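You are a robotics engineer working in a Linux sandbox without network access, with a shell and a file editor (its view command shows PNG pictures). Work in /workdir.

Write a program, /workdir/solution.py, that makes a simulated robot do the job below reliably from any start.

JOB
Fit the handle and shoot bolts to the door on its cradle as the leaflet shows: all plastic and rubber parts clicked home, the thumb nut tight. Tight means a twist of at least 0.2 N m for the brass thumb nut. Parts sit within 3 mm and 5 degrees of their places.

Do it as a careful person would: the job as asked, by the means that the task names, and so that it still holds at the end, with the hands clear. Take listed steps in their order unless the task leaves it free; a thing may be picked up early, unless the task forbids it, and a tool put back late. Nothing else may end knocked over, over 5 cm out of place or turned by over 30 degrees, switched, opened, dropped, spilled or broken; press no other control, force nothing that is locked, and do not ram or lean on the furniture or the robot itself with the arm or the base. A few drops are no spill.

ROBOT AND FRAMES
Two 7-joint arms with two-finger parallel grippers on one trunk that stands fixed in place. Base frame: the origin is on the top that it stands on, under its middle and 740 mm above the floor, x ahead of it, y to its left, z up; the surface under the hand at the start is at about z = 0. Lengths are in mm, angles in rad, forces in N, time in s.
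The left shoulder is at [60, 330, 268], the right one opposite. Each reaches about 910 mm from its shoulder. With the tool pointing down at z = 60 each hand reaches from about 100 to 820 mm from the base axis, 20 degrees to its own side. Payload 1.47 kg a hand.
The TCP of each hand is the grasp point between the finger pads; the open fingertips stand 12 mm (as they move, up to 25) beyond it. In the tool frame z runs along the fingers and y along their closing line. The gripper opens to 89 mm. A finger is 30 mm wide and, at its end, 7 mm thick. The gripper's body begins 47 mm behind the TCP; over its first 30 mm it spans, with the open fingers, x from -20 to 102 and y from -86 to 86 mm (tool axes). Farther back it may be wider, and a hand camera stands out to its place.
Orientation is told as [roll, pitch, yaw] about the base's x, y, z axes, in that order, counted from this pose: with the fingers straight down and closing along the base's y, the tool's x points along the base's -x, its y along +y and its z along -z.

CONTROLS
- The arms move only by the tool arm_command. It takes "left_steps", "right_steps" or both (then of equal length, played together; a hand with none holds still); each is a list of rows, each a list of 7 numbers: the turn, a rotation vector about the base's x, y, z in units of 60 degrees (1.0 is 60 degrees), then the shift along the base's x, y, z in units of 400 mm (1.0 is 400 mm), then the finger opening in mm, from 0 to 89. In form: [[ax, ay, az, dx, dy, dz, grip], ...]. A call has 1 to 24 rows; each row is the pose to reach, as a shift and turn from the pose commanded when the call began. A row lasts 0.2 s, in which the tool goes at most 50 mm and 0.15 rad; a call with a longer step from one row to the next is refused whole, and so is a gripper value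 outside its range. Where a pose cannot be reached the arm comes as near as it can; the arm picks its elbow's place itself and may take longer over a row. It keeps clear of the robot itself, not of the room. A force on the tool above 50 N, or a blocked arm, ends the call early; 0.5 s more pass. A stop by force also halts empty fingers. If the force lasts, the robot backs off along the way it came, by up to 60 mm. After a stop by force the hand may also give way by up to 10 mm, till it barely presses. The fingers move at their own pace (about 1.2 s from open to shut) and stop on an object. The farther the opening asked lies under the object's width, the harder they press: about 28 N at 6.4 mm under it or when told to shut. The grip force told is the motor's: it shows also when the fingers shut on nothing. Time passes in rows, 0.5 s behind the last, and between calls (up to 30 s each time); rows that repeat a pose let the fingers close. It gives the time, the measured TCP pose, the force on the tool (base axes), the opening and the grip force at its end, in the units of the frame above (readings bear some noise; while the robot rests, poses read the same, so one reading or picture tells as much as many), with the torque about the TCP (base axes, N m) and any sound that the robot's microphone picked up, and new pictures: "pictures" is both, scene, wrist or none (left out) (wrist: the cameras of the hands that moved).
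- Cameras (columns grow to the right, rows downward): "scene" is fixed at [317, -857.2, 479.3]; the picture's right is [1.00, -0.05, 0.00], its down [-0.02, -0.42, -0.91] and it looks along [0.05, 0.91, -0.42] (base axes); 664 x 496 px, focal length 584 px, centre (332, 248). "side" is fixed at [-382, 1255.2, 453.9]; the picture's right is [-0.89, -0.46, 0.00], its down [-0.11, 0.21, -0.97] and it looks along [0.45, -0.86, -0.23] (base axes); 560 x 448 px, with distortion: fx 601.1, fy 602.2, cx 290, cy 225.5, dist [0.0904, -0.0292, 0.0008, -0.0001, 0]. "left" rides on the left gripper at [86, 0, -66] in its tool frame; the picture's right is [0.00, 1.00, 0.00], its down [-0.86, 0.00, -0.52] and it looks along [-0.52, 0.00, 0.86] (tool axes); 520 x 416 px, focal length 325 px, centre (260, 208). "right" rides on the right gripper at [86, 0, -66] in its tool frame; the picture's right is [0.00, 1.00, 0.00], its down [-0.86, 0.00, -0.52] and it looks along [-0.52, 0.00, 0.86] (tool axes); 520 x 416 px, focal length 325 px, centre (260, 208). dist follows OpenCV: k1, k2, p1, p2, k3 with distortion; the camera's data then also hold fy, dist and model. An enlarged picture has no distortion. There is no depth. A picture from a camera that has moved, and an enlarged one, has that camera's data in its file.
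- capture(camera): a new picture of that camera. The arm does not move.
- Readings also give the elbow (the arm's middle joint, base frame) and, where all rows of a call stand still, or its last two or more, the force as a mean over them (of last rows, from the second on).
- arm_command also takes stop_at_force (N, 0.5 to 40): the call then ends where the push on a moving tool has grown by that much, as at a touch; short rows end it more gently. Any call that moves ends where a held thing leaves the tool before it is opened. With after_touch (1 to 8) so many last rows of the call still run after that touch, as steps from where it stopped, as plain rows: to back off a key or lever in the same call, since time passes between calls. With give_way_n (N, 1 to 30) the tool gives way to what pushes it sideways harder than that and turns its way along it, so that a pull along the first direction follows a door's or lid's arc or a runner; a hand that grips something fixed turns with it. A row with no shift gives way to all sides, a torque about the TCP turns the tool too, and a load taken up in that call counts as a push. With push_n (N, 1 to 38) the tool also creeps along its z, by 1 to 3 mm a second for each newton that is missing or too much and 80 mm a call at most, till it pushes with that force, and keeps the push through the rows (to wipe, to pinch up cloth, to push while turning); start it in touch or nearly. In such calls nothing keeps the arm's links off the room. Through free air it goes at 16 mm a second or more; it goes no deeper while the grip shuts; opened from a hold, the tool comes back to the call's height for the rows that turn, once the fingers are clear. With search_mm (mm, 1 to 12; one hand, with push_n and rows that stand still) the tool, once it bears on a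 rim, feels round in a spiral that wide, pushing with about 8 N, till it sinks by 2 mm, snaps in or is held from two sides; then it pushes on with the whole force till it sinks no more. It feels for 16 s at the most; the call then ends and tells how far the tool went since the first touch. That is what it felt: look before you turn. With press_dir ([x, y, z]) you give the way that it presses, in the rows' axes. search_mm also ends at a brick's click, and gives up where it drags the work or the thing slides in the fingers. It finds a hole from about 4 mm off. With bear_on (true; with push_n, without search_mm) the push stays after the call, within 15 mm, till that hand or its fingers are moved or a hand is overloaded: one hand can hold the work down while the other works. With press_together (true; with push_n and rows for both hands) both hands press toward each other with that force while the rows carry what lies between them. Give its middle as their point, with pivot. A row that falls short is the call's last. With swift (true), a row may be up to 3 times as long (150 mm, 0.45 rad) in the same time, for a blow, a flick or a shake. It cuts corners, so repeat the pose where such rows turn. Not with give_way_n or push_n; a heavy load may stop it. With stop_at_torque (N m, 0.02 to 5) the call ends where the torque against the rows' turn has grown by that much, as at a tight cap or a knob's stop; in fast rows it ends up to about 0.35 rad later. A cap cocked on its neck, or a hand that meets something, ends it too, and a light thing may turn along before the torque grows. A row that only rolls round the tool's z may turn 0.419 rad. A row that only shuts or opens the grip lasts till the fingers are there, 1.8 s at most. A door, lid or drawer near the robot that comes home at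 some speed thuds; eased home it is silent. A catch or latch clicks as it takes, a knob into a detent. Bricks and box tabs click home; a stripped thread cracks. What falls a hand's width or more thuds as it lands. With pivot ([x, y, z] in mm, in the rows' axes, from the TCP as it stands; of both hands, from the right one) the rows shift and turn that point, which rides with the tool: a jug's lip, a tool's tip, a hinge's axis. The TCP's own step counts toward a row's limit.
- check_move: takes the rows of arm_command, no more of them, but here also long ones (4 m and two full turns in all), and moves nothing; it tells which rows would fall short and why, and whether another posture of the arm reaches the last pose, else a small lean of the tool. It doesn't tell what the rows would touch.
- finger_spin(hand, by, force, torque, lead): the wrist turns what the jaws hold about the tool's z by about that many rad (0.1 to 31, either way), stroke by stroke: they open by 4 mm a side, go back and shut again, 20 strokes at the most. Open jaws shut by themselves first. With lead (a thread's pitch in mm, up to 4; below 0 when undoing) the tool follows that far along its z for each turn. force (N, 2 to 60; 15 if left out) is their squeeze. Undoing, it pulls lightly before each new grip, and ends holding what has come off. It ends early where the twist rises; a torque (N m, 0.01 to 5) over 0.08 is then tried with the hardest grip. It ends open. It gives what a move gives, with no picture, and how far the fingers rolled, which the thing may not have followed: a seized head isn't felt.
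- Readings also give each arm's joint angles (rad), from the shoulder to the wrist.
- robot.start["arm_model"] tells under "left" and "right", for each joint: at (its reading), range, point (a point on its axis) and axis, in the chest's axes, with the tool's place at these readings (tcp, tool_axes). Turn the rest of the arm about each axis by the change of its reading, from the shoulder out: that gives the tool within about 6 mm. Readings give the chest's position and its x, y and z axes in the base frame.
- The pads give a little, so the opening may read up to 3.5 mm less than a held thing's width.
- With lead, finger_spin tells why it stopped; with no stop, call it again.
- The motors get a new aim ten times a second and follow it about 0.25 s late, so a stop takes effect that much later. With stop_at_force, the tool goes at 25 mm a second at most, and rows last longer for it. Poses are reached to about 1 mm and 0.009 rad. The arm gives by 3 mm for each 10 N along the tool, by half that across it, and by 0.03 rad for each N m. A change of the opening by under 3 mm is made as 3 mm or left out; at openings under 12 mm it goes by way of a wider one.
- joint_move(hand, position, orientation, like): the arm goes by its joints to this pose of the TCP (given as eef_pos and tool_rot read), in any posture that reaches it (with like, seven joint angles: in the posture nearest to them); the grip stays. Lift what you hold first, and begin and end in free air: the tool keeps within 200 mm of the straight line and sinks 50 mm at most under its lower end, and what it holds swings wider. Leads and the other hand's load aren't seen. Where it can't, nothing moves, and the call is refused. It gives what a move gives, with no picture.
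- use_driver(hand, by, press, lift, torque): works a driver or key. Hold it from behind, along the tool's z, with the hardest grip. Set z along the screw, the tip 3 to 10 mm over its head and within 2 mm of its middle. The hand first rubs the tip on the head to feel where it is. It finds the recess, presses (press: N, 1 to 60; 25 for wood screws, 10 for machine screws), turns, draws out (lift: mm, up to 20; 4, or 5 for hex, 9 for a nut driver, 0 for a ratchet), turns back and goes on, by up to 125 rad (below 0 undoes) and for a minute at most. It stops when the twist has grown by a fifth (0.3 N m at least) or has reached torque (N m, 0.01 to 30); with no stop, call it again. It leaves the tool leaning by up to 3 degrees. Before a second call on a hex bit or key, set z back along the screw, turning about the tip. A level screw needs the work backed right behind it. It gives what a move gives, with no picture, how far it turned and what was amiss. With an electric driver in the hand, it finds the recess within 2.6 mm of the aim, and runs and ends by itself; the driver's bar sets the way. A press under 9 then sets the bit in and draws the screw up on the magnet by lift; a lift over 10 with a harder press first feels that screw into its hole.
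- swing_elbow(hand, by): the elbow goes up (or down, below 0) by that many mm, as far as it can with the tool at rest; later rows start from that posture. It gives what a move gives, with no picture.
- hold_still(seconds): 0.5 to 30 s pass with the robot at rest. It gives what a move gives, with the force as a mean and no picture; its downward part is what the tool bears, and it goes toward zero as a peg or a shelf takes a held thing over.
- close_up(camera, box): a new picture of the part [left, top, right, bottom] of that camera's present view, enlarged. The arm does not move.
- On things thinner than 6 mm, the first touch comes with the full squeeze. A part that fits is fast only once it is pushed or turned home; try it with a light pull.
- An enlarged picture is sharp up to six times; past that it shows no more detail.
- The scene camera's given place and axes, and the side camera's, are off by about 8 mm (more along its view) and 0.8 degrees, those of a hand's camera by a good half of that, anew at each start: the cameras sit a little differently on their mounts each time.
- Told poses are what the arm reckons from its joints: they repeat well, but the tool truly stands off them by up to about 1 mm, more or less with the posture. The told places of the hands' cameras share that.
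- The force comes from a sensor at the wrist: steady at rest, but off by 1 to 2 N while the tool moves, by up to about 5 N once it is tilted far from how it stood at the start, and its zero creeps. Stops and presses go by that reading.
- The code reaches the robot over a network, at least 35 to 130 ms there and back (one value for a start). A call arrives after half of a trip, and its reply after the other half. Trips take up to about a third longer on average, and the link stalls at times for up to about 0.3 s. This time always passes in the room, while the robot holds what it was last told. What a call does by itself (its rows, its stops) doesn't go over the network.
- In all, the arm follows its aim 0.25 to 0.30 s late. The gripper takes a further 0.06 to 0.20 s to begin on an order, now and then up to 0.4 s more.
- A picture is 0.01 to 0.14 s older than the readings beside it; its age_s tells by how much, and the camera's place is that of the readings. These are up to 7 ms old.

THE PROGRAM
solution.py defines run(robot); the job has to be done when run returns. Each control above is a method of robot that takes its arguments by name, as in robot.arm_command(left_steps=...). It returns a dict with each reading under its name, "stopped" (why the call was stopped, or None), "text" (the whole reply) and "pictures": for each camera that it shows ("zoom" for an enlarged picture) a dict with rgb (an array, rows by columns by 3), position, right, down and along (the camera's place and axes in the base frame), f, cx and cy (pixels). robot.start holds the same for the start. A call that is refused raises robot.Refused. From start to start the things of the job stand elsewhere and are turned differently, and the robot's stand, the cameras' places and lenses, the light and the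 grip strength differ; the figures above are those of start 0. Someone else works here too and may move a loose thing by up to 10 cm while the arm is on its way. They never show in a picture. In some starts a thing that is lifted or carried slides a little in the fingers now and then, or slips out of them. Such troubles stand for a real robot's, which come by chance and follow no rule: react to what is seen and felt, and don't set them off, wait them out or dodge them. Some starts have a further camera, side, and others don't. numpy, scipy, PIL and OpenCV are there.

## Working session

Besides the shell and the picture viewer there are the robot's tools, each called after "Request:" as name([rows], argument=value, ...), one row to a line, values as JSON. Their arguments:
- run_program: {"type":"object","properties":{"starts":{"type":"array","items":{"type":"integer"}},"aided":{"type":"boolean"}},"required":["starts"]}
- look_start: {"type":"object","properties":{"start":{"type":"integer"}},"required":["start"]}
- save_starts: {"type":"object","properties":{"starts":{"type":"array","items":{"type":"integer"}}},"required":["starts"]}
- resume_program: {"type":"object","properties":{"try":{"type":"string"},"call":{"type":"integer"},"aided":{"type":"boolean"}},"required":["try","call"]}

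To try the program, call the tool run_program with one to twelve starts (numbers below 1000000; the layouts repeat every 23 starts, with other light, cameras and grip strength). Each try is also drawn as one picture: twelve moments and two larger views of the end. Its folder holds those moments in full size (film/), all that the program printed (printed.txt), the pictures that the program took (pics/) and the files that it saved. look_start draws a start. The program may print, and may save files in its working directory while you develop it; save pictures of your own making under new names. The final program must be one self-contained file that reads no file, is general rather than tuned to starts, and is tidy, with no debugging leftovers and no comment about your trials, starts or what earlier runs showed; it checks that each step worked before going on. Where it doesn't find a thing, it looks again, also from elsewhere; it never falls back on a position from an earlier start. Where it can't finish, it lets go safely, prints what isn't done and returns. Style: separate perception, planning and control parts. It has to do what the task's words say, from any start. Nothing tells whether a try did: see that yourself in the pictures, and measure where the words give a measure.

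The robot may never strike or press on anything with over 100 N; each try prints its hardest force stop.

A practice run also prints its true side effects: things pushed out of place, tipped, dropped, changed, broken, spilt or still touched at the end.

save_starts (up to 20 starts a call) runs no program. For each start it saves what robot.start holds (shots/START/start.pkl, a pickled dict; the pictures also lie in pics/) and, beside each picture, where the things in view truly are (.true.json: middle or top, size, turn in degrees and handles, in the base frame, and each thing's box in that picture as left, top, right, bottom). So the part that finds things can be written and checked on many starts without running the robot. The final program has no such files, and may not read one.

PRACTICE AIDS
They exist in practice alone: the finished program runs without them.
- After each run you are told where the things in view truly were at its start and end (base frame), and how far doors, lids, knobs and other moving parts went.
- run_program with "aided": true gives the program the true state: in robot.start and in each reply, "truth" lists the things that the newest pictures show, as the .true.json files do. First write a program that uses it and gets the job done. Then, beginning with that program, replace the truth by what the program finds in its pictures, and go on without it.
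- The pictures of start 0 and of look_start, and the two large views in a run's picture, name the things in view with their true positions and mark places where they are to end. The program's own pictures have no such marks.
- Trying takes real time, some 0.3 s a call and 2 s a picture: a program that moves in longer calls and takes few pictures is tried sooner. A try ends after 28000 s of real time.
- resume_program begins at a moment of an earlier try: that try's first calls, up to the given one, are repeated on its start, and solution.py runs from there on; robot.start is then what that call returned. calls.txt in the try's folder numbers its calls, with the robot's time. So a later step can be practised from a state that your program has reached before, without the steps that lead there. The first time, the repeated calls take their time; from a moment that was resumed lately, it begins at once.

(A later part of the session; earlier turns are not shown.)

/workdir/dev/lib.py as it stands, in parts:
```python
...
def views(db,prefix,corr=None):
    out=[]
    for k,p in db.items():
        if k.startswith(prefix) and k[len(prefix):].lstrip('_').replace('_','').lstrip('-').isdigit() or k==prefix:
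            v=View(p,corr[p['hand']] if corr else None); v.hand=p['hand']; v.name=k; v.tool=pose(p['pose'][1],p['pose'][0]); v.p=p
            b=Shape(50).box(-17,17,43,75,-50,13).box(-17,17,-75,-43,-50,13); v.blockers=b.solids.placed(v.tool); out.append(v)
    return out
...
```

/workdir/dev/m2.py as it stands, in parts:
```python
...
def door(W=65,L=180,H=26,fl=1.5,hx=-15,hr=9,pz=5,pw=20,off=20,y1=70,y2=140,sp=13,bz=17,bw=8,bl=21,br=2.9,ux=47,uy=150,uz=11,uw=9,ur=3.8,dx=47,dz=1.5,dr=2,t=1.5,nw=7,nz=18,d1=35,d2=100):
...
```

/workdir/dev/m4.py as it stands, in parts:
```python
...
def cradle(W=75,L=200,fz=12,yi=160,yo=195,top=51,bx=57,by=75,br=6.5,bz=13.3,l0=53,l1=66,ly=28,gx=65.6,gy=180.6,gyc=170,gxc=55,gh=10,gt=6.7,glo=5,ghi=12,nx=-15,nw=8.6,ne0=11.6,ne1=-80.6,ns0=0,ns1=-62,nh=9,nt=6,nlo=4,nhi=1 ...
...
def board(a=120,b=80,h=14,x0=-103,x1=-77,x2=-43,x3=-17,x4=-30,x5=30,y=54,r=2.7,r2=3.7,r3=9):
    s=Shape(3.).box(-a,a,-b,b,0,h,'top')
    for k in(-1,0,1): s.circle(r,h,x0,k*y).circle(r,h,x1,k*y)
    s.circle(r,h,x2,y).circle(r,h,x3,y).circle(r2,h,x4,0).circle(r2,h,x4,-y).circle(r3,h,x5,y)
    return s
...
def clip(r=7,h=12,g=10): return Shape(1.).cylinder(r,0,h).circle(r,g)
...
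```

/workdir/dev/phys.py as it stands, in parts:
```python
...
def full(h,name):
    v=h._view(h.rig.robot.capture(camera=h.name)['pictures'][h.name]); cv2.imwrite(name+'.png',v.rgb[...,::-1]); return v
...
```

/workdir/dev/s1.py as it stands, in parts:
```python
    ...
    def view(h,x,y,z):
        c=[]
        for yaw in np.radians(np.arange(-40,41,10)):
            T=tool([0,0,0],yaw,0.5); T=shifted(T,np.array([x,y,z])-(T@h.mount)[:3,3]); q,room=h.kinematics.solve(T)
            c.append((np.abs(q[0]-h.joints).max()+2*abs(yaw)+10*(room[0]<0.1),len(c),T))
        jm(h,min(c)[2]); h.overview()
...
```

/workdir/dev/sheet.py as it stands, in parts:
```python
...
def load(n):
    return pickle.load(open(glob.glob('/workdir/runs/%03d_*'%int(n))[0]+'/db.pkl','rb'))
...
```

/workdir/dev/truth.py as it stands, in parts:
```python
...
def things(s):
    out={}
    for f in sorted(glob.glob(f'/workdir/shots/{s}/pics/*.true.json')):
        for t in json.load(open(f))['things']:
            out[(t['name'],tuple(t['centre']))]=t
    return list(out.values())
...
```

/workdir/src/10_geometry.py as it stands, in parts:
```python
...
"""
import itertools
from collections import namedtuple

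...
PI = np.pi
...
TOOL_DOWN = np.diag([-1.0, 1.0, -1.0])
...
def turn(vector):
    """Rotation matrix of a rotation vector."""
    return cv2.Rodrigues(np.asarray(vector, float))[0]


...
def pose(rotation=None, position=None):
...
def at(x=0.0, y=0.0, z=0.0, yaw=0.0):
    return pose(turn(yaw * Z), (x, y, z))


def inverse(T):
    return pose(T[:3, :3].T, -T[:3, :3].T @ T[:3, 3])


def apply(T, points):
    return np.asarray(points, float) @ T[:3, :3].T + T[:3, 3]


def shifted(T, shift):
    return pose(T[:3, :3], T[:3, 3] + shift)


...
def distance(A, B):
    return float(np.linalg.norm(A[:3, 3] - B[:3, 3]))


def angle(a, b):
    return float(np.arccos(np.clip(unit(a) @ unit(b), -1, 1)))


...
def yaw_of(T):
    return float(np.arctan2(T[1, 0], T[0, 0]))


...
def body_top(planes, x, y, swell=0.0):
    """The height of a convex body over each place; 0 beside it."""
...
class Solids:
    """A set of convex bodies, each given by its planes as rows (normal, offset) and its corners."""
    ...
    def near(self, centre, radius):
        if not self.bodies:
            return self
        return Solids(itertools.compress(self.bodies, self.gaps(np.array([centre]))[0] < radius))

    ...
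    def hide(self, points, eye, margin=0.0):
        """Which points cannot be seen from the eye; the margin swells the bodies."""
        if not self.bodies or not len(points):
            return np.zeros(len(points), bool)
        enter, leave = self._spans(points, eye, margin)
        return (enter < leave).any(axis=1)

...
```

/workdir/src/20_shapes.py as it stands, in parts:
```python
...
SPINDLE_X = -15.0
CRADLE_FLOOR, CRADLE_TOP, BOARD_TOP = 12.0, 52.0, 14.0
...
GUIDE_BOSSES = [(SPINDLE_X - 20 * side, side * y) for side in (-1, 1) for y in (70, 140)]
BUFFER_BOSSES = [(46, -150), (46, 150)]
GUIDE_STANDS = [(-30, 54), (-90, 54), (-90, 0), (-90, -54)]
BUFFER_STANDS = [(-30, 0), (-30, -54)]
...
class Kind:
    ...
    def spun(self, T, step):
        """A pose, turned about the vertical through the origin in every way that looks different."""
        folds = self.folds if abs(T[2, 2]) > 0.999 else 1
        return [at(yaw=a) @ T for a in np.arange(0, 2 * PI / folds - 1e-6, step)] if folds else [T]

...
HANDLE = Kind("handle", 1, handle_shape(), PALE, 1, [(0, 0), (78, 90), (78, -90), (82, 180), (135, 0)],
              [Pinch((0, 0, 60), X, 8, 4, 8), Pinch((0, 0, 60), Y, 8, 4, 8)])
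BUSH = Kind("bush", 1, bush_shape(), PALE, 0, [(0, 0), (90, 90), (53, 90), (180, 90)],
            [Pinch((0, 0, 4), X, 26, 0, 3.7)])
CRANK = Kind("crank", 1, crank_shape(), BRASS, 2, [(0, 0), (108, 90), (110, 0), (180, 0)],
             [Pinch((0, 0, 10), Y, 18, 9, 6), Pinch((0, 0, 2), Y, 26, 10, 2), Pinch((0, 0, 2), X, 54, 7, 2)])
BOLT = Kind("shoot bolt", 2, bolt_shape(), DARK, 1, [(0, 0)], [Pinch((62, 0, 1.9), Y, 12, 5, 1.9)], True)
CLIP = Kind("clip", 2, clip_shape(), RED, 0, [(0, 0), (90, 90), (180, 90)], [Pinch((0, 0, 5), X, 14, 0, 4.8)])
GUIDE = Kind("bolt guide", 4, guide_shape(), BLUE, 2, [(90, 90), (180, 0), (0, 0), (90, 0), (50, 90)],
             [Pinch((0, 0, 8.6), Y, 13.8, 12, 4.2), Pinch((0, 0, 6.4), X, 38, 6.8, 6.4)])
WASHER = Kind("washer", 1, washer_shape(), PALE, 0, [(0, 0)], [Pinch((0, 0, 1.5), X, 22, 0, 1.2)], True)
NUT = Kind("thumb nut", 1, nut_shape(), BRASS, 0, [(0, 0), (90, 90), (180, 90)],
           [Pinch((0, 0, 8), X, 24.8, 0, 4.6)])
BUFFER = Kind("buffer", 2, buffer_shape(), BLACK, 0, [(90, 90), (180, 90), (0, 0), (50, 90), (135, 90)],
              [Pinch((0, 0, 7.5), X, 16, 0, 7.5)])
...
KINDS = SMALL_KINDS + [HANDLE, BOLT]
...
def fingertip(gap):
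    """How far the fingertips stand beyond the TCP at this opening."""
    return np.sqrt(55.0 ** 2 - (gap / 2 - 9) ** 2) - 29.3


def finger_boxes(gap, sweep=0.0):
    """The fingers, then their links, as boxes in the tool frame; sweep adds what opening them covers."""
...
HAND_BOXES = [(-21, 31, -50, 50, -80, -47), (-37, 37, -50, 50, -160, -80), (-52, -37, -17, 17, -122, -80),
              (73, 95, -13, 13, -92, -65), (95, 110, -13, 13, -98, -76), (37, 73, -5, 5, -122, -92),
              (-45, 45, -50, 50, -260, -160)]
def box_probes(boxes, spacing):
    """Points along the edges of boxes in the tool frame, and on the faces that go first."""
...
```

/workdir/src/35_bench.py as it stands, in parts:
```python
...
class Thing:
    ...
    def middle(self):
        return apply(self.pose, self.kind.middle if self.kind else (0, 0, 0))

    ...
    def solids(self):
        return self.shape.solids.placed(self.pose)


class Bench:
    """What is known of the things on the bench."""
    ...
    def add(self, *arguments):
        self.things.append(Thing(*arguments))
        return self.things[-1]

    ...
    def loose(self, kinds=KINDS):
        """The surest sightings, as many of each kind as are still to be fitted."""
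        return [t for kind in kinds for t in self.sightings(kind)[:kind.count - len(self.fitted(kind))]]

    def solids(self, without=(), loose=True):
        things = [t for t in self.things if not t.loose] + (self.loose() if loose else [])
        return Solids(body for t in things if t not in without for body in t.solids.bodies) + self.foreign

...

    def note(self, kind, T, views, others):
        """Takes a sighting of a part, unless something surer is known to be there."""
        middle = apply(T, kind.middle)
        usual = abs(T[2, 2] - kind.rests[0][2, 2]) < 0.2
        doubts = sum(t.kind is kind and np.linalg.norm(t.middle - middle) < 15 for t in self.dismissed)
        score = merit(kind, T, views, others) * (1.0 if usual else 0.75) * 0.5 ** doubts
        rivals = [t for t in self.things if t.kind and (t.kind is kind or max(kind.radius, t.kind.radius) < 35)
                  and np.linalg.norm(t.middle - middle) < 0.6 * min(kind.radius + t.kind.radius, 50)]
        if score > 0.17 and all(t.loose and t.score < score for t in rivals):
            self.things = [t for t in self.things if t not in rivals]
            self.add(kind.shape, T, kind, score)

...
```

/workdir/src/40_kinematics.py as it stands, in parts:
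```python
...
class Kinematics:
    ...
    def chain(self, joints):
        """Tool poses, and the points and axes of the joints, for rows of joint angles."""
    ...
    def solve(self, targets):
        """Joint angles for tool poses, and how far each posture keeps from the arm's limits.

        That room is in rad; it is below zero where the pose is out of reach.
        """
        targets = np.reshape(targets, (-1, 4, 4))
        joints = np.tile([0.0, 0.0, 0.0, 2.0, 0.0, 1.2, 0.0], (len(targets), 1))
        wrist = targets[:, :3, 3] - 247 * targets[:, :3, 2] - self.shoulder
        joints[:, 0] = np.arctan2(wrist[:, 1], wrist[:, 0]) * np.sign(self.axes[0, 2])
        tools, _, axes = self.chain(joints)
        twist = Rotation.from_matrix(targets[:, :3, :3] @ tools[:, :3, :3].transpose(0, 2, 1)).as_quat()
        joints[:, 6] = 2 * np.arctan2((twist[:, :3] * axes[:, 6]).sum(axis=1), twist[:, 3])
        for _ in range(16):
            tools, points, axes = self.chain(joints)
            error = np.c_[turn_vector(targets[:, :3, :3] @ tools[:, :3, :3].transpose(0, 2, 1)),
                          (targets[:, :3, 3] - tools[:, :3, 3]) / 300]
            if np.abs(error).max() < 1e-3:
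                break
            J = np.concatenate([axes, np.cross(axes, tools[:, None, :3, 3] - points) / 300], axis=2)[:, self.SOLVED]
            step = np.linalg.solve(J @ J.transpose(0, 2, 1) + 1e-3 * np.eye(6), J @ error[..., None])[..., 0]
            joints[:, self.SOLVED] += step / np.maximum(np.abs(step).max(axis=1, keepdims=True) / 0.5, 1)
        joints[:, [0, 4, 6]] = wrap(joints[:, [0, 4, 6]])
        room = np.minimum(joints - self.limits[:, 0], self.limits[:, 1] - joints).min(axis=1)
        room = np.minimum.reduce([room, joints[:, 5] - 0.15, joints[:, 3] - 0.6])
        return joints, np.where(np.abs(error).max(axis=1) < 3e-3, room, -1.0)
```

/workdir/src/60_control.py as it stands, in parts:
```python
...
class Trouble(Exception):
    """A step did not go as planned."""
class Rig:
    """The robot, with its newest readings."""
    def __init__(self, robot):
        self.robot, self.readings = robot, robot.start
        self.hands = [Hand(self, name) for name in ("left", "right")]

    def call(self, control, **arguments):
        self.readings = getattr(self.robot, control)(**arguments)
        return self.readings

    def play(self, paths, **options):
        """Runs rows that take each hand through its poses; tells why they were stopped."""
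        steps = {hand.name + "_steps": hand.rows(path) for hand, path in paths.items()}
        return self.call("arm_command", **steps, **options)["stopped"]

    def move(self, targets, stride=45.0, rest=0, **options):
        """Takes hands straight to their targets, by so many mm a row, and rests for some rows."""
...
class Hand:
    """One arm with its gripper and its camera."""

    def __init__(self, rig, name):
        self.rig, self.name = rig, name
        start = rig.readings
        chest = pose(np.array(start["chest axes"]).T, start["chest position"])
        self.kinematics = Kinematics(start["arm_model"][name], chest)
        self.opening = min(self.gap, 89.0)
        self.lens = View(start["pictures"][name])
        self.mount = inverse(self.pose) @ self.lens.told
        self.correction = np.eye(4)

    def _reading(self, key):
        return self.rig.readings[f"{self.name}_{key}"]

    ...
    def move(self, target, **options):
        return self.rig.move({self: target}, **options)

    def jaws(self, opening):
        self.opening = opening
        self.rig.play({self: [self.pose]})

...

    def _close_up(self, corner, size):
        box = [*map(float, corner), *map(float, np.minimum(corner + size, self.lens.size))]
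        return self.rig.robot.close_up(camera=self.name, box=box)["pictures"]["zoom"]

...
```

```bash
cd /workdir && python - <<'EOF'
p='src/35_bench.py'; s=open(p).read()
s=s.replace('''    def note(self, kind, T, views, others):''','''    def _on_mark(self, point):
        """Whether a label or a hole lies there that can pass for a part."""
        marks = [apply(self.cradle.pose, (59, y, 0)) for y in range(-24, 25, 12)]
        marks += [apply(self.door.pose, (SPINDLE_X, 0, 0))]
        marks += [apply(self.board.pose, (30, 54, 0))] if self.board else []
        return any(np.linalg.norm((mark - point)[:2]) < 13 for mark in marks)

    def note(self, kind, T, views, others):''')
s=s.replace("* 0.5 ** doubts\n","* 0.5 ** (doubts + self._on_mark(middle))\n")
open(p,'w').write(s)
p='src/40_kinematics.py'; s=open(p).read()
s=s.replace("room = np.minimum.reduce([room, joints[:, 5] - 0.15, joints[:, 3] - 0.6])","room = np.minimum.reduce([room, joints[:, 5] - 0.15, joints[:, 3] - 0.6, 3.06 - joints[:, 3]])")
s=s.rstrip()+'''

    def forearm(self, joints):
        """Points on the underside of the forearm and the wrist, for rows of joint angles."""
        points = self.chain(joints)[1]
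        line = points[:, 4, None] + (points[:, 3] - points[:, 4])[:, None] * np.array([[0], [0.3], [0.6]])
        hull = np.array([(0, 0, -62), (60, 0, -30), (-60, 0, -30), (0, 60, -30), (0, -60, -30)])
        return (line[:, :, None] + hull).reshape(len(points), -1, 3)


'''
open(p,'w').write(s)
p='src/10_geometry.py'; s=open(p).read()
s=s.replace("import itertools\n","import functools\nimport itertools\n")
open(p,'w').write(s)
EOF
cat > src/45_planner.py <<'EOF'
class Relief:
    """The height of the things over a stretch of the bench, with the things swollen by three margins."""

    def __init__(self, solids, low, high, cell, margins):
        self.low, self.cell = np.array(low, float), cell
        heights = np.zeros(np.ceil((high - self.low) / cell).astype(int), np.float32)
        for planes, corners in solids.bodies:
            first = np.maximum((corners.min(axis=0)[:2] - margins[0] - self.low) // cell, 0).astype(int)
            last = np.minimum((corners.max(axis=0)[:2] + margins[0] - self.low) // cell + 2, heights.shape).astype(int)
            if np.all(last > first):
                x, y = np.mgrid[first[0]:last[0], first[1]:last[1]] * cell + self.low[:, None, None]
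                patch = heights[first[0]:last[0], first[1]:last[1]]
                np.maximum(patch, body_top(planes, x, y, margins[0]), out=patch)
        sizes = [2 * round((margin - margins[0]) / cell) + 1 for margin in margins]
        self.heights = np.dstack([cv2.dilate(heights, cv2.getStructuringElement(cv2.MORPH_ELLIPSE, (size, size)))
                                  for size in sizes])

    def room(self, points):
        """For each row of points, how far the lowest stays above the things, at each margin."""
        points = points.astype(np.float32)
        rows, columns = ((points[..., k] - np.float32(self.low[k])) / np.float32(self.cell) for k in (0, 1))
        heights = cv2.remap(self.heights, columns, rows, cv2.INTER_NEAREST)
        return np.stack([(points[..., 2] - heights[..., k]).min(axis=1) for k in range(3)], axis=1)

    def room_at(self, tools, probes):
        """The same for probe points that ride with each of some tool poses."""
        probes = np.c_[probes, np.ones(len(probes))].T.astype(np.float32)
        batches = np.array_split(np.asarray(tools, np.float32)[:, :3], len(tools) // 300 + 1)
        return np.vstack([self.room((batch.reshape(-1, 4) @ probes).reshape(len(batch), 3, -1).swapaxes(1, 2))
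                          for batch in batches])


@functools.lru_cache(None)
def probes_of(gap, sweep):
    """Probe points on the fingers, and on the rest of the hand."""
    boxes = finger_boxes(gap, sweep)
    return box_probes(boxes[:8], 3.4), box_probes(boxes[8:] + HAND_BOXES, 15.0)


Holds = namedtuple("Holds", "poses widths costs leaders")
Holds.__doc__ = "Tool poses in a part's frame; leaders names for each a hold that is turned the same way."
Berth = namedtuple("Berth", "pose release care anchor")
Berth.__doc__ = """A place for a part: how far above it the fingers may let go, the cost of a leaning tool,
and the thing with the hole or pin that takes the part, if any."""
Options = namedtuple("Options", "keys tools parts joints costs")
Options.__doc__ = "The holds that work at a berth; a key numbers the hand and the hold."
Grip = namedtuple("Grip", "hand tool part width opening room berth")
Grip.__doc__ = "Poses of the tool and of the part, the part's width, the opening and the room under the fingers."


@functools.lru_cache(None)
def holds_of(kind):
    """All the ways in which the pads can cover enough of a pinch of this kind of part."""
    body = np.vstack([kind.shape.points, kind.shape.solids.corners])
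    offsets = np.array([(across, 0, depth) for across in range(-8, 9, 2) for depth in range(-4, 9)])
    poses, widths, costs, leaders = [], [], [], []
    for pinch in kind.pinches:
        side, tip = np.cross(Z, pinch.axis), fingertip(pinch.width)
        face = np.array([a * pinch.half_length * side + b * pinch.half_height * Z
                         for a in np.linspace(-1, 1, 9) for b in np.linspace(-1, 1, 13)])
        for tilt, flip in itertools.product(np.radians(range(0, 360, 10)), (1, -1) if kind.folds == 1 else (1,)):
            z = -np.cos(tilt) * Z - np.sin(tilt) * side
            R = np.c_[np.cross(flip * pinch.axis, z), flip * pinch.axis, z]
            pads, rest = (points @ R - offsets[:, None] for points in (face, body - pinch.middle))
            share = ((np.abs(pads[..., 0]) < 14.5) & (pads[..., 2] < -0.3)).mean(axis=1)
            in_way = (np.abs(rest[..., 1]) > pinch.width / 2 + 0.3) & (np.abs(rest[..., 0]) < 17) & (rest[..., 2] < 1)
            good = np.flatnonzero((share > 0.25) & ~(in_way | (rest[..., 2] < -55)).any(axis=1))
            if len(good):
                leaders += [len(poses) + len(good) // 2] * len(good)
            for k in good:
                poses.append(pose(R, pinch.middle + R @ (offsets[k] - tip * Z)))
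                hidden = max(-inverse(poses[-1])[0, 3] - 25, 0)  # the seat should lie on the camera's side
                widths.append(pinch.width)
                costs.append(4 * (1 - share[k]) ** 2 + 0.04 * abs(offsets[k, 0]) + 0.04 * abs(offsets[k, 2] - 4)
                             + 0.3 * hidden)
    return Holds(*map(np.array, (poses, widths, costs, leaders)))


def tool_down(position, yaw, pitch=0.0):
    return pose(turn(yaw * Z) @ turn(pitch * Y) @ TOOL_DOWN, position)


class Planner:
    """Plans for the bench as it is known now, leaving out the things that are being worked on."""

    REGRIP = 4.0  # the cost of setting a part down on its way

    def __init__(self, bench, hands, without=(), failed=()):
        self.bench, self.hands, self.failed = bench, hands, failed
        self.solids = bench.solids(without)
        self.coarse = Relief(self.solids, (-200, -1300), (950, 1300), 4.0, (6, 12, 22))
        self._fine = {}

    def fine(self, point):
        key = tuple(np.round(point[:2] / 20))
        if key not in self._fine:
            self._fine[key] = Relief(self.solids, 20 * np.array(key) - 90, 20 * np.array(key) + 90, 0.5, (0.7, 2, 4.5))
        return self._fine[key]

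    def postures(self, hand, tools):
        """Joint angles for tool poses, with a cost that is infinite where the arm can't go."""
        joints, room = hand.kinematics.solve(tools)
        clear = self.coarse.room(hand.kinematics.forearm(joints))[:, 0] > 0
        cost = 8 * np.maximum(0.3 - room, 0) + 0.5 * hand.parked
        for failed_hand, tool in self.failed:
            alike = (np.linalg.norm(tools[:, :3, 3] - tool[:3, 3], axis=1) < 70) & (failed_hand is hand)
            cost += 2.0 * (alike & ((tools[:, :3, :3] * tool[:3, :3]).sum(axis=(1, 2)) > 2.75))
        return joints, np.where((room > 0.04) & clear, cost, np.inf)

    def crowding(self, tools, width, sweep):
        """The cost of how near the hand comes to other things at each pose; infinite where it would touch."""
        fingers, body = probes_of(width, sweep)
        room = self.fine(np.median(tools[:, :3, 3], axis=0)).room_at(tools, fingers)
        costs = 1.2 * np.maximum(1.5 - room[:, 0], 0) + (room[:, 1:] < 0.3) @ (2.0, 0.7)
        costs[room[:, 0] < 0.3] = np.inf
        free = np.isfinite(costs)
        if free.any():
            room = self.coarse.room_at(tools[free], body)
            costs[free] += np.where(room[:, 0] > 3, (room[:, 1:] < (6, 12)) @ (1.5, 0.4), np.inf)
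        return costs

    def options(self, kind, holds, berth, placing):
        """The holds that work for picking a part from a berth, or for placing it there."""
        parts = np.array([berth.pose @ face @ twin for face in kind.faces for twin in kind.twins])
        parts[:, 2, 3] += placing * berth.release
        leaders, group = np.unique(holds.leaders, return_inverse=True)
        led = parts[:, None] @ holds.poses[leaders]
        lean, slope = np.arccos(np.clip(-led[..., 2, 2], -1, 1)), np.abs(led[..., 2, 1])
        usable = (lean < 1.08) & (slope < (0.12 if placing else 0.6))
        joints, reach = np.zeros((2, *usable.shape, 7)), np.full((2, *usable.shape), np.inf)
        for side, hand in enumerate(self.hands if usable.any() else ()):
            joints[side][usable], reach[side][usable] = self.postures(hand, led[usable])
        reach += (berth.care if placing else 1.5) * lean ** 2 + 6 * slope + 0.5 * np.maximum(-led[..., 2, 0], 0)
        variant, hold = np.nonzero(np.isfinite(reach).any(axis=0)[:, group])
        tools, costs = parts[variant] @ holds.poses[hold], np.zeros(len(hold))
        for width in np.unique(holds.widths[hold]):
            rows = holds.widths[hold] == width
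            costs[rows] = self.crowding(tools[rows], width, 5 if placing else 7)
        costs = costs + reach[:, variant, group[hold]]
        side, row = np.nonzero(np.isfinite(costs))
        return Options(side * len(holds.poses) + hold[row], tools[row], parts[variant[row]],
                       joints[side, variant[row], group[hold[row]]], costs[side, row])

    def _grip(self, holds, options, row, berth, sweeps):
        side, hold = divmod(options.keys[row], len(holds.poses))
        tool, width = options.tools[row], holds.widths[hold]
        rooms = [self.fine(tool[:3, 3]).room_at([tool], probes_of(width, sweep)[0])[0] for sweep in sweeps]
        sweep = max([s for s, room in zip(sweeps, rooms) if room[1] > 0.3], default=sweeps[0])
        return Grip(self.hands[side], tool, options.parts[row], width, width + sweep, rooms[0][0], berth)

    def route(self, part, goals, stops=()):
        """The first pick and placement on the cheapest way of a part to one of the goals, by way of any stops.

        Gives its cost too, which is infinite where there is no way.
        """
        kind, holds, here = part.kind, holds_of(part.kind), Berth(part.pose, 0, 0, None)
        styles = np.tile(holds.costs, 2)

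        def cheapest(options):
            costs = np.full(len(styles), np.inf)
            np.minimum.at(costs, options.keys, options.costs)
            return costs

        pick = self.options(kind, holds, here, False)
        if not len(pick.keys):
            return np.inf, None, None
        berths = [*goals, *stops]
        places = [self.options(kind, holds, berth, True) for berth in berths]
        arrivals = np.array([cheapest(place) for place in places])
        departures = [cheapest(self.options(kind, holds, stop, False)) + styles + self.REGRIP for stop in stops]
        onward = np.r_[np.zeros(len(goals)), np.full(len(stops), np.inf)]
        for _ in range(3):
            remainder = (arrivals + onward[:, None]).min(axis=0)
            onward[len(goals):] = [(departure + remainder).min() for departure in departures]
        totals = arrivals + onward[:, None] + cheapest(pick) + styles
        best = (np.inf, None, None, None)
        for index, key in zip(*np.unravel_index(np.argsort(totals, axis=None)[:200], totals.shape)):
            if totals[index, key] >= best[0]:
                break
            place, hand = places[index], self.hands[key // len(holds.poses)]
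            first, second = np.flatnonzero(pick.keys == key), np.flatnonzero(place.keys == key)
            travel = (np.abs(pick.joints[first] - hand.joints).max(axis=1)[:, None]
                      + np.abs(pick.joints[first, None] - place.joints[second]).max(axis=2))
            costs = pick.costs[first, None] + place.costs[second] + 0.15 * travel + onward[index] + styles[key]
            a, b = np.unravel_index(costs.argmin(), costs.shape)
            best = min(best, (costs[a, b], index, first[a], second[b]), key=lambda choice: choice[0])
        cost, index, first, second = best
        if index is None:
            return np.inf, None, None
        return (cost, self._grip(holds, pick, first, here, (7, 11, 16)),
                self._grip(holds, places[index], second, berths[index], (5, 9)))

    def placement(self, hand, kind, held, width, berths):
        """The best way to place a part as the hand now holds it, or None."""
        holds = Holds(np.array([inverse(held)]), np.array([width]), np.zeros(1), np.zeros(1, int))
        choices = []
        for berth in berths:
            options = self.options(kind, holds, berth, True)
            costs = options.costs + 0.3 * np.abs(options.joints - hand.joints).max(axis=1, initial=0)
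            choices += [(costs[row], options, row, berth) for row in np.flatnonzero(options.keys == hand.side)]
        if not choices:
            return None
        return self._grip(holds, *min(choices, key=lambda choice: choice[0])[1:], (5, 9))

    def stands(self, kind):
        """The free places on the kit board where a part can stand upright."""
        places = {GUIDE: GUIDE_STANDS, BUFFER: BUFFER_STANDS}.get(kind, []) if self.bench.board else []
        poses = [self.bench.board.pose @ at(x, y, BOARD_TOP) for x, y in places]
        free = [T for T in poses if self.coarse.room_at([T], kind.shape.points * (1, 1, 0))[0, 1] > -1]
        return [Berth(T, 3.5, 2.0, self.bench.board) for T in free]

    def spots(self, kind, near):
        """Berths on free stretches of the bench: near a point, and where both arms reach."""
        heights = self.coarse.heights[..., 0]
        rows, columns = np.mgrid[:heights.shape[0]:3, :heights.shape[1]:3].reshape(2, -1)
        points = np.c_[self.coarse.low + self.coarse.cell * np.c_[rows, columns], heights[rows, columns]]
        offsets = points[:, 1] - self.bench.cradle.pose[1, 3]
        inside = (points[:, 0] > 110) & (points[:, 0] < 620) & (offsets > -510) & (offsets < 400)
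        free = np.zeros(len(points))
        for level in (0, BOARD_TOP):
            bare = (np.abs(heights - level) < 0.5).astype(np.uint8)
            free += cv2.distanceTransform(bare, cv2.DIST_L2, 5)[rows, columns] * self.coarse.cell - kind.radius * (
                bare[rows, columns] + 0.0)
        points, free = points[inside & (free > 12)], free[inside & (free > 12)]
        if not len(points):
            return []
        reaches = np.array([np.linalg.norm((points - hand.kinematics.shoulder)[:, :2], axis=1) for hand in self.hands])
        strain = np.maximum(np.abs(reaches - 430) - 130, 0) / 25
        costs = np.maximum(70 - free, 0) / 8 + 2 * (points[:, 2] > 0) + np.linalg.norm(points - near, axis=1) / 300
        chosen = {int(np.argmin(costs + share)) for share in (strain.min(axis=0), strain.max(axis=0))}
        return [Berth(shifted(T, points[k]), 1.0, 1.5, None)
                for k in chosen for rest in kind.rests[:2] for T in kind.spun(rest, PI / 3)]

    def touch(self, point, gap, sweep, leans):
        """The best hand and pose for bringing the fingertips, at a gap, down on a point; or None."""
        tools, costs = [], []
        for yaw, lean in itertools.product(np.arange(24) * PI / 12, leans):
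            for across in [12 * np.sign(-lean)] if lean else (0, -4, 4) if len(leans) > 1 else (0,):
                tools.append(tool_down(point, yaw, lean) @ at(across, 0, -fingertip(gap)))
                costs.append(30 * lean ** 2 + 0.1 * abs(across))
        tools = np.array(tools)
        return self._best(self.hands, tools, costs + self.crowding(tools, gap, sweep))

    def _best(self, hands, tools, costs):
        choices = []
        for hand in hands:
            joints, reach = self.postures(hand, tools)
            totals = costs + reach + 0.3 * np.abs(joints - hand.joints).max(axis=1)
            choices.append((totals.min(), hand, tools[totals.argmin()]))
        cost, hand, tool = min(choices, key=lambda choice: choice[0])
        return (hand, tool) if np.isfinite(cost) else None

    def viewpoint(self, hands, point, reach, pitch, radius=0.0, unlike=()):
        """The best hand and pose for seeing a point from so far off, from another side than some views."""
        targets = point + radius * np.array([X, -X, Y, -Y, 0 * Z]) + 3 * Z
        others = self.solids.near(point, reach)
        tools, costs = [], []
        for yaw, lean, scale in itertools.product(np.arange(24) * PI / 12, (0.55, 0.25, -0.05, -0.35), (1, 1.3)):
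            camera = tool_down((0, 0, 0), yaw, lean) @ hands[0].mount
            eye = point - scale * reach * camera[:3, 2]
            tools.append(tool_down(eye - camera[:3, 3], yaw, lean))
            alike = sum(max(0.6 - angle(eye - point, view.eye - point), 0) for view in unlike)
            hidden = others.hide(targets, eye).mean() if radius else 0
            costs.append(3 * abs(lean - pitch) + 5 * (scale - 1) + 12 * alike + 6 * hidden)
        tools = np.array(tools)
        room = self.coarse.room_at(tools, self._outline(89.0))[:, 2]
        return self._best(hands, tools, np.where(room > 25, costs, np.inf))

    def parking(self, hand):
        """A pose out of the other arm's way."""
        tools = np.array([tool_down((210, 2 * hand.kinematics.shoulder[1], 330), yaw) for yaw in np.arange(24) * PI / 12])
        return self._best([hand], tools, 0.0)[1]

    @staticmethod
    def _outline(gap):
        return box_probes(finger_boxes(gap) + HAND_BOXES, 25.0)

    def way(self, hand, target, load=None):
        """A free way to a pose: straight moves out, joint angles across, and straight moves in."""
        probes = np.vstack([self._outline(hand.gap)] + ([] if load is None else [load]))

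        def room(tools):
            return self.coarse.room_at(tools, probes)[:, 1:].mean(axis=1).min()

        def gates(T):
            legs = [[shifted(T, lift * Z + share * out * X) for share in np.linspace(0, 1, 6)]
                    for lift in (0, 30, 65, 110, 170, 250) for out in (0, 110)]
            joints, reach = hand.kinematics.solve([leg[-1] for leg in legs])
            return [(distance(T, leg[0]) + 1.5 * distance(leg[0], leg[-1]), leg[0], leg[-1], q, room(leg))
                    for leg, q, r in zip(legs, joints, reach) if r > 0 or distance(T, leg[-1]) < 1]

        choices = []
        outs = [gate if gate[0] else (*gate[:3], hand.joints, gate[4]) for gate in gates(hand.pose)]
        for out, into in sorted(itertools.product(outs, gates(target)), key=lambda pair: pair[0][0] + pair[1][0]):
            joints = np.linspace(out[3], into[3], int(np.abs(into[3] - out[3]).max() / 0.06) + 2)
            least = min(out[4], into[4], room(hand.kinematics.chain(joints)[0]),
                        self.coarse.room(hand.kinematics.forearm(joints))[:, 0].min() + 18)
            choices.append((least, (out[1:3], joints, (into[2], into[1], target))))
            if least >= 18:
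                break
        least, way = max(choices, key=lambda choice: choice[0])
        return way if least > 0 else None

    def door_grips(self, door, seat):
        """Tool poses in the door's frame for carrying it by opposite places of its wall, one for each hand."""
        places = [((x, 179.15), 0.0, abs(x) / 30) for x in (0, -25, 25)]
        places += [((x, y), PI / 2, 1.0) for x in (-64.15, 64.15) for y in (140, 120)]
        choices = []
        for (x, y), yaw, cost in places:
            grips = {}
            for hand, side in zip(self.hands, (1, -1)):
                turns = list(itertools.product((0, PI), np.radians(range(-30, 31, 10))))
                holds = np.array([tool_down((side * x, side * y, 5 + 14 * abs(np.sin(lean))), yaw + flip, lean)
                                  @ at(z=-fingertip(2)) for flip, lean in turns])
                costs = 6 * np.square(turns)[:, 1] + sum(self.crowding(T @ holds, 2.0, 16) for T in (door, seat))
                (first, a), (second, b), (_, c) = (self.postures(hand, T @ holds)
                                                   for T in (door, seat, shifted(door, 110 * Z)))
                costs += a + b + c + np.where(np.abs(first - second).max(axis=1) < 2.5, 0, np.inf)
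                grips[hand], cost = holds[costs.argmin()], cost + costs.min()
            choices.append((cost, grips))
        cost, grips = min(choices, key=lambda choice: choice[0])
        return grips if np.isfinite(cost) else None


EOF
python - <<'EOF'
p='/workdir/src/60_control.py'; s=open(p).read()
s=s.replace('''        self.hands = [Hand(self, name) for name in ("left", "right")]

    def call(self, control, **arguments):
        self.readings = getattr(self.robot, control)(**arguments)
        return self.readings
''','''        self.hands = [Hand(self, side, name) for side, name in enumerate(("left", "right"))]
        self.clicked = False

    def call(self, control, **arguments):
        try:
            self.readings = getattr(self.robot, control)(**arguments)
        except self.robot.Refused as refusal:
            raise Trouble(f"{control} was refused: {refusal}") from None
        self.clicked |= any(word in str(self.readings.get("heard")) for word in ("snap", "click"))
        return self.readings
''')
s=s.replace('''    def __init__(self, rig, name):
        self.rig, self.name = rig, name
''','''    def __init__(self, rig, side, name):
        self.rig, self.side, self.name = rig, side, name
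''')
s=s.replace('''        self.correction = np.eye(4)

''','''        self.correction = np.eye(4)
        self.parked = False

''')
a=s.index('    def jaws('); b=s.index('    def _close_up')
s=s[:a]+'''    def reach(self, target, **options):
        """A straight move that has to arrive."""
        if distance(self.pose, target) > 1.5:
            stopped = self.move(target, **options)
            if distance(self.pose, target) > 3:
                raise Trouble(f"the {self.name} hand did not get there: {stopped}")

    def rise(self, height):
        return self.move(shifted(self.pose, height * Z), stride=30)

    def jaws(self, opening):
        if abs(opening - self.opening) > 2:
            self.opening = opening
            self.rig.play({self: [self.pose]})

    def bear_down(self, rows, **options):
        """Pushes straight down for some rows."""
        return self.rig.play({self: [self.pose] * rows}, press_dir=[0, 0, -1], **options)

    def _swing(self, target, joints):
        orientation = Rotation.from_matrix(target[:3, :3] @ TOOL_DOWN).as_euler("xyz")
        stopped = self.rig.call("joint_move", hand=self.name, position=target[:3, 3].tolist(),
                                orientation=orientation.tolist(), like=joints.tolist())["stopped"]
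        if stopped:
            raise Trouble(f"the {self.name} arm was stopped: {stopped}")

    def follow(self, outward, joints, inward):
        """Takes a planned way. Where the arm won't go by its joints, the tool is led along the same path."""
        self.parked = False
        for T in outward:
            self.reach(T)
        tools = [*self.kinematics.chain(joints)[0][:-1], inward[0]]
        span = np.abs(joints[-1] - joints[0])
        ends = np.linspace(0, len(joints) - 1, int(max(span[0] / 1.1, span[4] / 1.6)) + 2).round().astype(int)
        for first, last in zip(ends, ends[1:]):
            try:
                self._swing(tools[last], joints[last])
            except Trouble:
                if distance(self.pose, tools[first]) > 20:
                    raise
                for k in [*range(first + 5, last, 5), last]:
                    self.move(tools[k])
        for T in inward:
            self.reach(T)

'''+s[b:]
open(p,'w').write(s)
EOF
cd dev && cat > t9.py <<'EOF'
from t8 import *
def mkbench(s):
    L=pickle.load(open('/tmp/bench%d.pkl'%s,'rb')); b=Bench(); b.foreign=Solids(L[-1]); K={k.name:k for k in KINDS}
    for n,T,sc in L[:-1]:
        if n in K: b.add(K[n].shape,T,K[n],sc)
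        else: setattr(b,n.lower(),b.add(globals()[n],T))
    class R: start=pickle.load(open('/workdir/shots/%d/start.pkl'%s,'rb'))
    return b,Rig(R)
def seats(b,k):
    D=b.cradle.pose@at(z=52)
    return {HANDLE:[(D@at(-15,0,-40,-PI/2),.5)],BUSH:[(D@at(-15,0,6),2)],CRANK:[(D@at(-15,0,14),.5)],BOLT:[(D@at(-15-20*s,0,18.2,s*PI/2),3) for s in(1,-1)],CLIP:[(D@at(-15+20*s,0,22),2.5) for s in(1,-1)],
     GUIDE:[(D@at(x,y,18.2),2.5) for x,y in GUIDE_BOSSES],WASHER:[(D@at(-15,0,30),1)],NUT:[(D@at(-15,0,33),6)],BUFFER:[(D@at(x,y,12),2) for x,y in BUFFER_BOSSES]}[k]
def desc(g,k):
    h=inverse(g.tool)@g.part
    return '%s lean %.0f camz %.1f w%.0f/%.0f room %.1f'%(g.hand.name[0],np.degrees(angle(g.tool[:3,2],-Z)),g.tool[2,0],g.width,g.opening,g.room)
if __name__=='__main__':
 for k in KINDS: t=time.time(); print(k.name,len(holds_of(k).poses),'%.1fs'%(time.time()-t),end='; ')
 for s in map(int,sys.argv[1:]):
  b,rig=mkbench(s); print('START',s)
  for k in(HANDLE,BUSH,CRANK,BOLT,CLIP,GUIDE,WASHER,NUT,BUFFER):
    if k is BUSH:
        t=time.time(); g=Planner(b,rig.hands,[b.door]).door_grips(b.door.pose,b.cradle.pose@at(z=52)); print('door',[(x[:3,3].round().tolist(),round(np.degrees(angle(x[:3,2],-Z)))) for x in g.values()],'%.1fs'%(time.time()-t))
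        for p in b.loose():
            if np.all(np.abs(apply(inverse(b.cradle.pose),p.middle)[:2])<(80,200)):
                P=Planner(b,rig.hands,[p]); t=time.time(); c,a,z=P.route(p,P.spots(p.kind,p.middle)); print('  clear',p.kind.name,'%.1f'%c,desc(a,p.kind),'->',desc(z,p.kind),z.part[:3,3],'%.1fs'%(time.time()-t)); p.pose=z.berth.pose
        b.door.pose=b.cradle.pose@at(z=52)
    for (T,rel),p in zip(seats(b,k),b.loose([k])):
        for hop in range(4):
            t=time.time(); P=Planner(b,rig.hands,[p]); goal=Berth(T,rel,25,b.door); c,a,z=P.route(p,[goal],P.stands(k))
            if c>14: print('   first %.1f'%c); c,a,z=P.route(p,[goal],P.stands(k)+P.spots(k,p.middle))
            if a is None: print('NO PLAN',k.name,p.middle); break
            hold=inverse(a.part)@a.tool
            print(k.name,p.middle.round(),'c%.1f'%c,desc(a,k),'->',desc(z,k),'goal' if z.berth is goal else z.part[:3,3].round(),'tip',apply(hold,fingertip(a.width)*Z).round(1),'%.1fs'%(time.time()-t)); p.pose=z.berth.pose
            if z.berth is goal: break
        p.pose=T; p.loose=False
EOF
python t8.py >/dev/null; python t9.py 7 16
```

```text
crank 7464 0.2s; bolt guide 7544 0.1s; clip 3150 0.1s; thumb nut 3096 0.1s; bush 3060 0.1s; washer 2817 0.1s; buffer 3420 0.1s; handle 3414 0.2s; shoot bolt 2376 0.1s; START 7
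handle [499. 550.  43.] c1.6 l lean 0 camz 0.0 w8/24 room 52.9 -> l lean 0 camz 0.0 w8/17 room 44.1 goal tip [-0.  0. 53.] 0.1s
door [([4.0, 179.0, 32.0], 10), ([0.0, -179.0, 30.0], 0)] 0.3s
bush [ 263. -290.    6.] c1.8 l lean 0 camz 0.0 w26/42 room 5.0 -> l lean 0 camz -0.0 w26/35 room 2.0 goal tip [0. 0. 0.] 0.4s
crank [606. 403.   8.] c2.9 l lean 10 camz -0.2 w18/34 room 6.4 -> l lean 10 camz -0.2 w18/27 room 8.3 goal tip [-1.8  0.   8.7] 0.1s
   first inf
shoot bolt [331. 445.  19.] c19.5 l lean 20 camz -0.3 w12/28 room 10.4 -> l lean 20 camz -0.3 w12/21 room 1.2 [557. 594.   1.] tip [54.5 -0.   4.6] 0.7s
shoot bolt [604. 512.   2.] c5.6 l lean 10 camz -0.2 w12/28 room 1.0 -> l lean 10 camz -0.2 w12/21 room 5.2 goal tip [69.9  0.   3.3] 0.1s
shoot bolt [345. 401.  19.] c5.7 r lean 20 camz -0.3 w12/28 room 4.8 -> r lean 20 camz -0.3 w12/21 room 2.1 goal tip [63.   0.   4.7] 0.1s
clip [ 475. -133.    6.] c1.5 r lean 0 camz -0.0 w14/30 room 2.0 -> r lean 0 camz 0.0 w14/23 room 4.5 goal tip [-0. -8.  2.] 0.3s
clip [ 193. -290.    6.] c2.9 l lean 0 camz 0.0 w14/30 room 1.9 -> l lean 0 camz -0.0 w14/23 room 4.5 goal tip [ 0. -8.  2.] 0.3s
bolt guide [ 409. -310.    7.] c11.7 r lean 60 camz 0.9 w38/54 room 1.5 -> r lean 30 camz -0.5 w38/47 room 4.9 goal tip [0.  6.9 2.4] 0.5s
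bolt guide [ 518. -186.    7.] c12.2 l lean 60 camz 0.9 w38/54 room 2.5 -> l lean 30 camz -0.5 w38/47 room 1.1 [ 228. -183.   17.] tip [0.  7.9 4.1] 0.5s
bolt guide [ 228. -183.   17.] c0.2 l lean 0 camz 0.0 w14/30 room 4.6 -> l lean 0 camz 0.0 w14/23 room 3.3 goal tip [ 0.  -0.   4.6] 0.4s
   first inf
bolt guide [  98. -206.    7.] c17.4 l lean 20 camz 0.3 w38/54 room 1.5 -> l lean 20 camz 0.3 w38/47 room 2.5 [448.  -7.   8.] tip [ 0.   1.  15.3] 1.9s
bolt guide [448.  -4.   7.] c12.2 l lean 60 camz 0.9 w38/54 room 2.5 -> l lean 30 camz -0.5 w38/47 room 1.1 [ 228. -183.   17.] tip [0.  7.9 4.1] 0.5s
bolt guide [ 228. -183.   17.] c2.4 l lean 10 camz 0.2 w14/30 room 2.4 -> l lean 10 camz 0.2 w14/23 room 2.2 goal tip [-0.7 -0.   4.7] 0.5s
bolt guide [ 354. -112.   24.] c0.5 r lean 0 camz -0.0 w14/30 room 11.6 -> r lean 0 camz 0.0 w14/23 room 3.3 goal tip [0.  0.  4.6] 0.5s
washer [ 408. -129.   19.] c0.3 r lean 0 camz -0.0 w22/38 room 3.5 -> r lean 0 camz 0.0 w22/31 room 9.6 goal tip [0.  0.  3.5] 0.6s
thumb nut [ 306. -247.   20.] c1.0 l lean 0 camz -0.0 w25/41 room 3.0 -> l lean 0 camz 0.0 w25/34 room 24.0 goal tip [-0. -0.  3.] 0.4s
buffer [ 241. -355.    8.] c10.5 l lean 60 camz 0.9 w16/32 room 2.8 -> l lean 30 camz -0.5 w16/25 room 1.3 [ 288. -183.   17.] tip [0.  7.4 4.4] 1.0s
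buffer [ 288. -183.   19.] c1.2 l lean 0 camz 0.0 w16/32 room 1.5 -> l lean 0 camz 0.0 w16/21 room 3.5 goal tip [-0.   2.   1.5] 1.1s
   first inf
NO PLAN buffer [241.7  -82.26  12.  ]
START 16
handle [457. -49.  43.] c1.4 l lean 10 camz 0.2 w8/24 room 51.8 -> l lean 10 camz 0.2 w8/17 room 43.6 goal tip [ 1.   0.  54.1] 0.1s
door [([0.0, 179.0, 30.0], 0), ([4.0, -179.0, 32.0], 10)] 0.4s
  clear clip 0.7 l lean 0 camz 0.0 w14/30 room 2.0 -> l lean 0 camz 0.0 w14/23 room 3.0 [ 472. -100.    1.] 0.8s
   first inf
bush [ 251. -598.   11.] c16.2 r lean 30 camz -0.3 w26/33 room 1.8 -> r lean 30 camz 0.5 w26/35 room 0.3 [496.  -4.   6.] tip [ 0.  -7.4  0.9] 2.3s
bush [496.  -4.   6.] c1.8 l lean 10 camz 0.2 w26/42 room 4.5 -> l lean 10 camz 0.2 w26/35 room 1.5 goal tip [0.  4.5 1.7] 0.3s
crank [171.  -1.   8.] c3.8 r lean 10 camz -0.2 w18/34 room 5.7 -> r lean 10 camz -0.2 w18/27 room 7.1 goal tip [0.3 0.  8. ] 0.1s
shoot bolt [284. -72.  19.] c0.4 l lean 0 camz -0.0 w12/28 room 9.1 -> l lean 0 camz 0.0 w12/21 room 1.9 goal tip [62.  -0.  -1.1] 0.1s
shoot bolt [ 281. -117.   19.] c4.6 r lean 10 camz 0.2 w12/28 room 7.8 -> r lean 10 camz 0.2 w12/21 room 1.2 goal tip [67.7 -0.  -0.1] 0.1s
clip [  95. -683.    6.] c4.0 r lean 10 camz -0.2 w14/30 room 3.7 -> r lean 10 camz -0.2 w14/23 room 2.7 goal tip [-0.   0.2  6. ] 0.3s
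clip [ 472. -100.    6.] c3.3 l lean 10 camz 0.2 w14/30 room 2.7 -> l lean 10 camz 0.2 w14/23 room 1.7 goal tip [ 0.  -6.1  4.9] 0.3s
   first inf
bolt guide [ 492. -661.    7.] c15.2 r lean 0 camz 0.0 w38/54 room 2.9 -> r lean 0 camz 0.0 w38/47 room 4.0 [484. -25.   8.] tip [-0.  -4.   6.4] 1.8s
bolt guide [484. -28.   7.] c11.7 r lean 60 camz 0.9 w38/54 room 1.5 -> r lean 30 camz -0.5 w38/47 room 4.9 goal tip [-0.   6.9  2.4] 0.4s
   first inf
bolt guide [ 147. -512.    7.] c18.6 r lean 30 camz 0.5 w38/54 room 1.8 -> r lean 30 camz 0.5 w38/47 room 2.9 [ 448. -511.    8.] tip [-0.  -1.4 14.8] 1.7s
bolt guide [ 448. -508.    7.] c11.2 r lean 60 camz 0.9 w38/54 room 2.5 -> r lean 30 camz -0.5 w38/47 room 1.1 [ 289. -636.   17.] tip [0.  7.9 4.1] 0.4s
bolt guide [ 289. -636.   17.] c1.2 r lean 0 camz -0.0 w38/54 room 2.4 -> r lean 0 camz 0.0 w38/47 room 4.9 goal tip [0.  0.  2.4] 0.4s
   first inf
bolt guide [  40. -499.    7.] c19.7 r lean 30 camz -0.5 w38/54 room 1.9 -> r lean 30 camz -0.5 w38/47 room 2.9 [ 115. -845.    8.] tip [ 0.  -1.4 -2. ] 1.7s
   first 14.0
bolt guide [ 112. -844.    7.] c14.0 r lean 60 camz 0.9 w38/54 room 2.5 -> r lean 30 camz -0.5 w38/47 room 1.1 [ 229. -636.   17.] tip [-0.   7.9  4.1] 1.7s
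bolt guide [ 229. -636.   17.] c4.0 r lean 10 camz -0.2 w14/30 room 2.4 -> r lean 10 camz -0.2 w14/23 room 2.2 goal tip [0.7 0.  4.7] 0.4s
bolt guide [ 227. -824.    7.] c13.4 r lean 60 camz 0.9 w38/54 room 2.5 -> r lean 30 camz -0.5 w38/47 room 1.1 [ 229. -636.   17.] tip [0.  7.9 4.1] 0.4s
bolt guide [ 229. -636.   17.] c3.6 r lean 10 camz -0.2 w14/30 room 2.4 -> r lean 10 camz -0.2 w14/23 room 2.2 goal tip [0.7 0.  4.7] 0.4s
washer [ 410. -637.   20.] c3.4 r lean 10 camz -0.2 w22/38 room 4.3 -> r lean 10 camz -0.2 w22/31 room 12.0 goal tip [0.  8.1 1.1] 0.5s
thumb nut [ 253. -730.   20.] c2.5 r lean 10 camz 0.2 w25/41 room 1.8 -> r lean 10 camz 0.2 w25/34 room 17.8 goal tip [-0.   0.7  4.1] 0.3s
   first inf
buffer [ 190. -609.   13.] c18.7 r lean 21 camz 0.0 w16/27 room 1.4 -> r lean 50 camz 0.8 w16/25 room 2.3 [484. -23.   9.] tip [ 0.  -4.2 14.9] 3.8s
buffer [484. -28.   8.] c10.6 r lean 60 camz 0.9 w16/32 room 2.8 -> r lean 30 camz -0.5 w16/25 room 1.3 [ 290. -744.   17.] tip [-0.   7.4  4.4] 1.0s
buffer [ 290. -744.   19.] c1.2 r lean 0 camz 0.0 w16/32 room 1.5 -> r lean 0 camz 0.0 w16/25 room 3.5 goal tip [-0.   2.   1.5] 1.2s
```

```bash
cd /workdir/dev && cat > /tmp/x.py <<'EOF'
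import sys; sys.path.insert(0,'/workdir/dev')
from t9 import *
b,rig=mkbench(7); L,R=rig.hands
for z in(20,60,100): print(z,[round(float(L.kinematics.solve(tool_down((60+r,330,z),0))[0][0,3]),2) for r in range(170,300,10)])
p=[p for p in b.loose([BUFFER]) if p.middle[1]>-200][0]
print(p.pose,b.cradle.pose[:3,3],b.board.pose[:3,3],yaw_of(b.cradle.pose),yaw_of(b.board.pose))
P=Planner(b,rig.hands,[p]); o=P.options(BUFFER,holds_of(BUFFER),Berth(p.pose,0,0,None),False); print(len(o.keys),o.costs.min(initial=99))
for s in range(20):
    T=things(s); d=[t for t in T if 'panel' in t['name']][0]; w=[t for t in T if 'washer' in t['name']][0]
    print(s,d['centre'][1],w['centre'][:2],end=' | ')
EOF
python /tmp/x.py
```

```text
20 [3.3, 3.27, 3.23, 3.19, 3.16, 3.13, 3.09, 3.06, 3.02, 2.99, 2.96, 2.92, 2.89]
60 [3.27, 3.24, 3.21, 3.17, 3.14, 3.11, 3.08, 3.04, 3.01, 2.98, 2.94, 2.91, 2.88]
100 [3.2, 3.17, 3.14, 3.12, 3.09, 3.06, 3.03, 3.0, 2.97, 2.94, 2.91, 2.87, 2.84]
[[ -1.    -0.    -0.   241.7 ]
 [ -0.     1.    -0.   -82.25]
 [  0.    -0.    -1.    17.  ]
 [  0.     0.     0.     1.  ]] [272.05 123.62   0.03] [ 317.9  -183.08   -0.05] 0.0016421230707869788 0.001925219842554058
0 99.0
0 110.0 [394.0, -122.0] | 1 -166.0 [410.0, -436.0] | 2 34.0 [432.0, -238.0] | 3 77.0 [432.0, -169.0] | 4 -357.0 [410.0, -636.0] | 5 -348.0 [410.0, -636.0] | 6 23.0 [393.0, -234.0] | 7 142.0 [410.0, -136.0] | 8 -408.0 [410.0, -636.0] | 9 -93.0 [358.0, -329.0] | 10 -334.0 [410.0, -636.0] | 11 -44.0 [397.0, -326.0] | 12 125.0 [410.0, -136.0] | 13 -173.0 [410.0, -436.0] | 14 65.0 [400.0, -217.0] | 15 114.0 [410.0, -136.0] | 16 -366.0 [410.0, -636.0] | 17 128.0 [410.0, -136.0] | 18 -375.0 [426.0, -655.0] | 19 151.0 [453.0, -151.0] | 
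```

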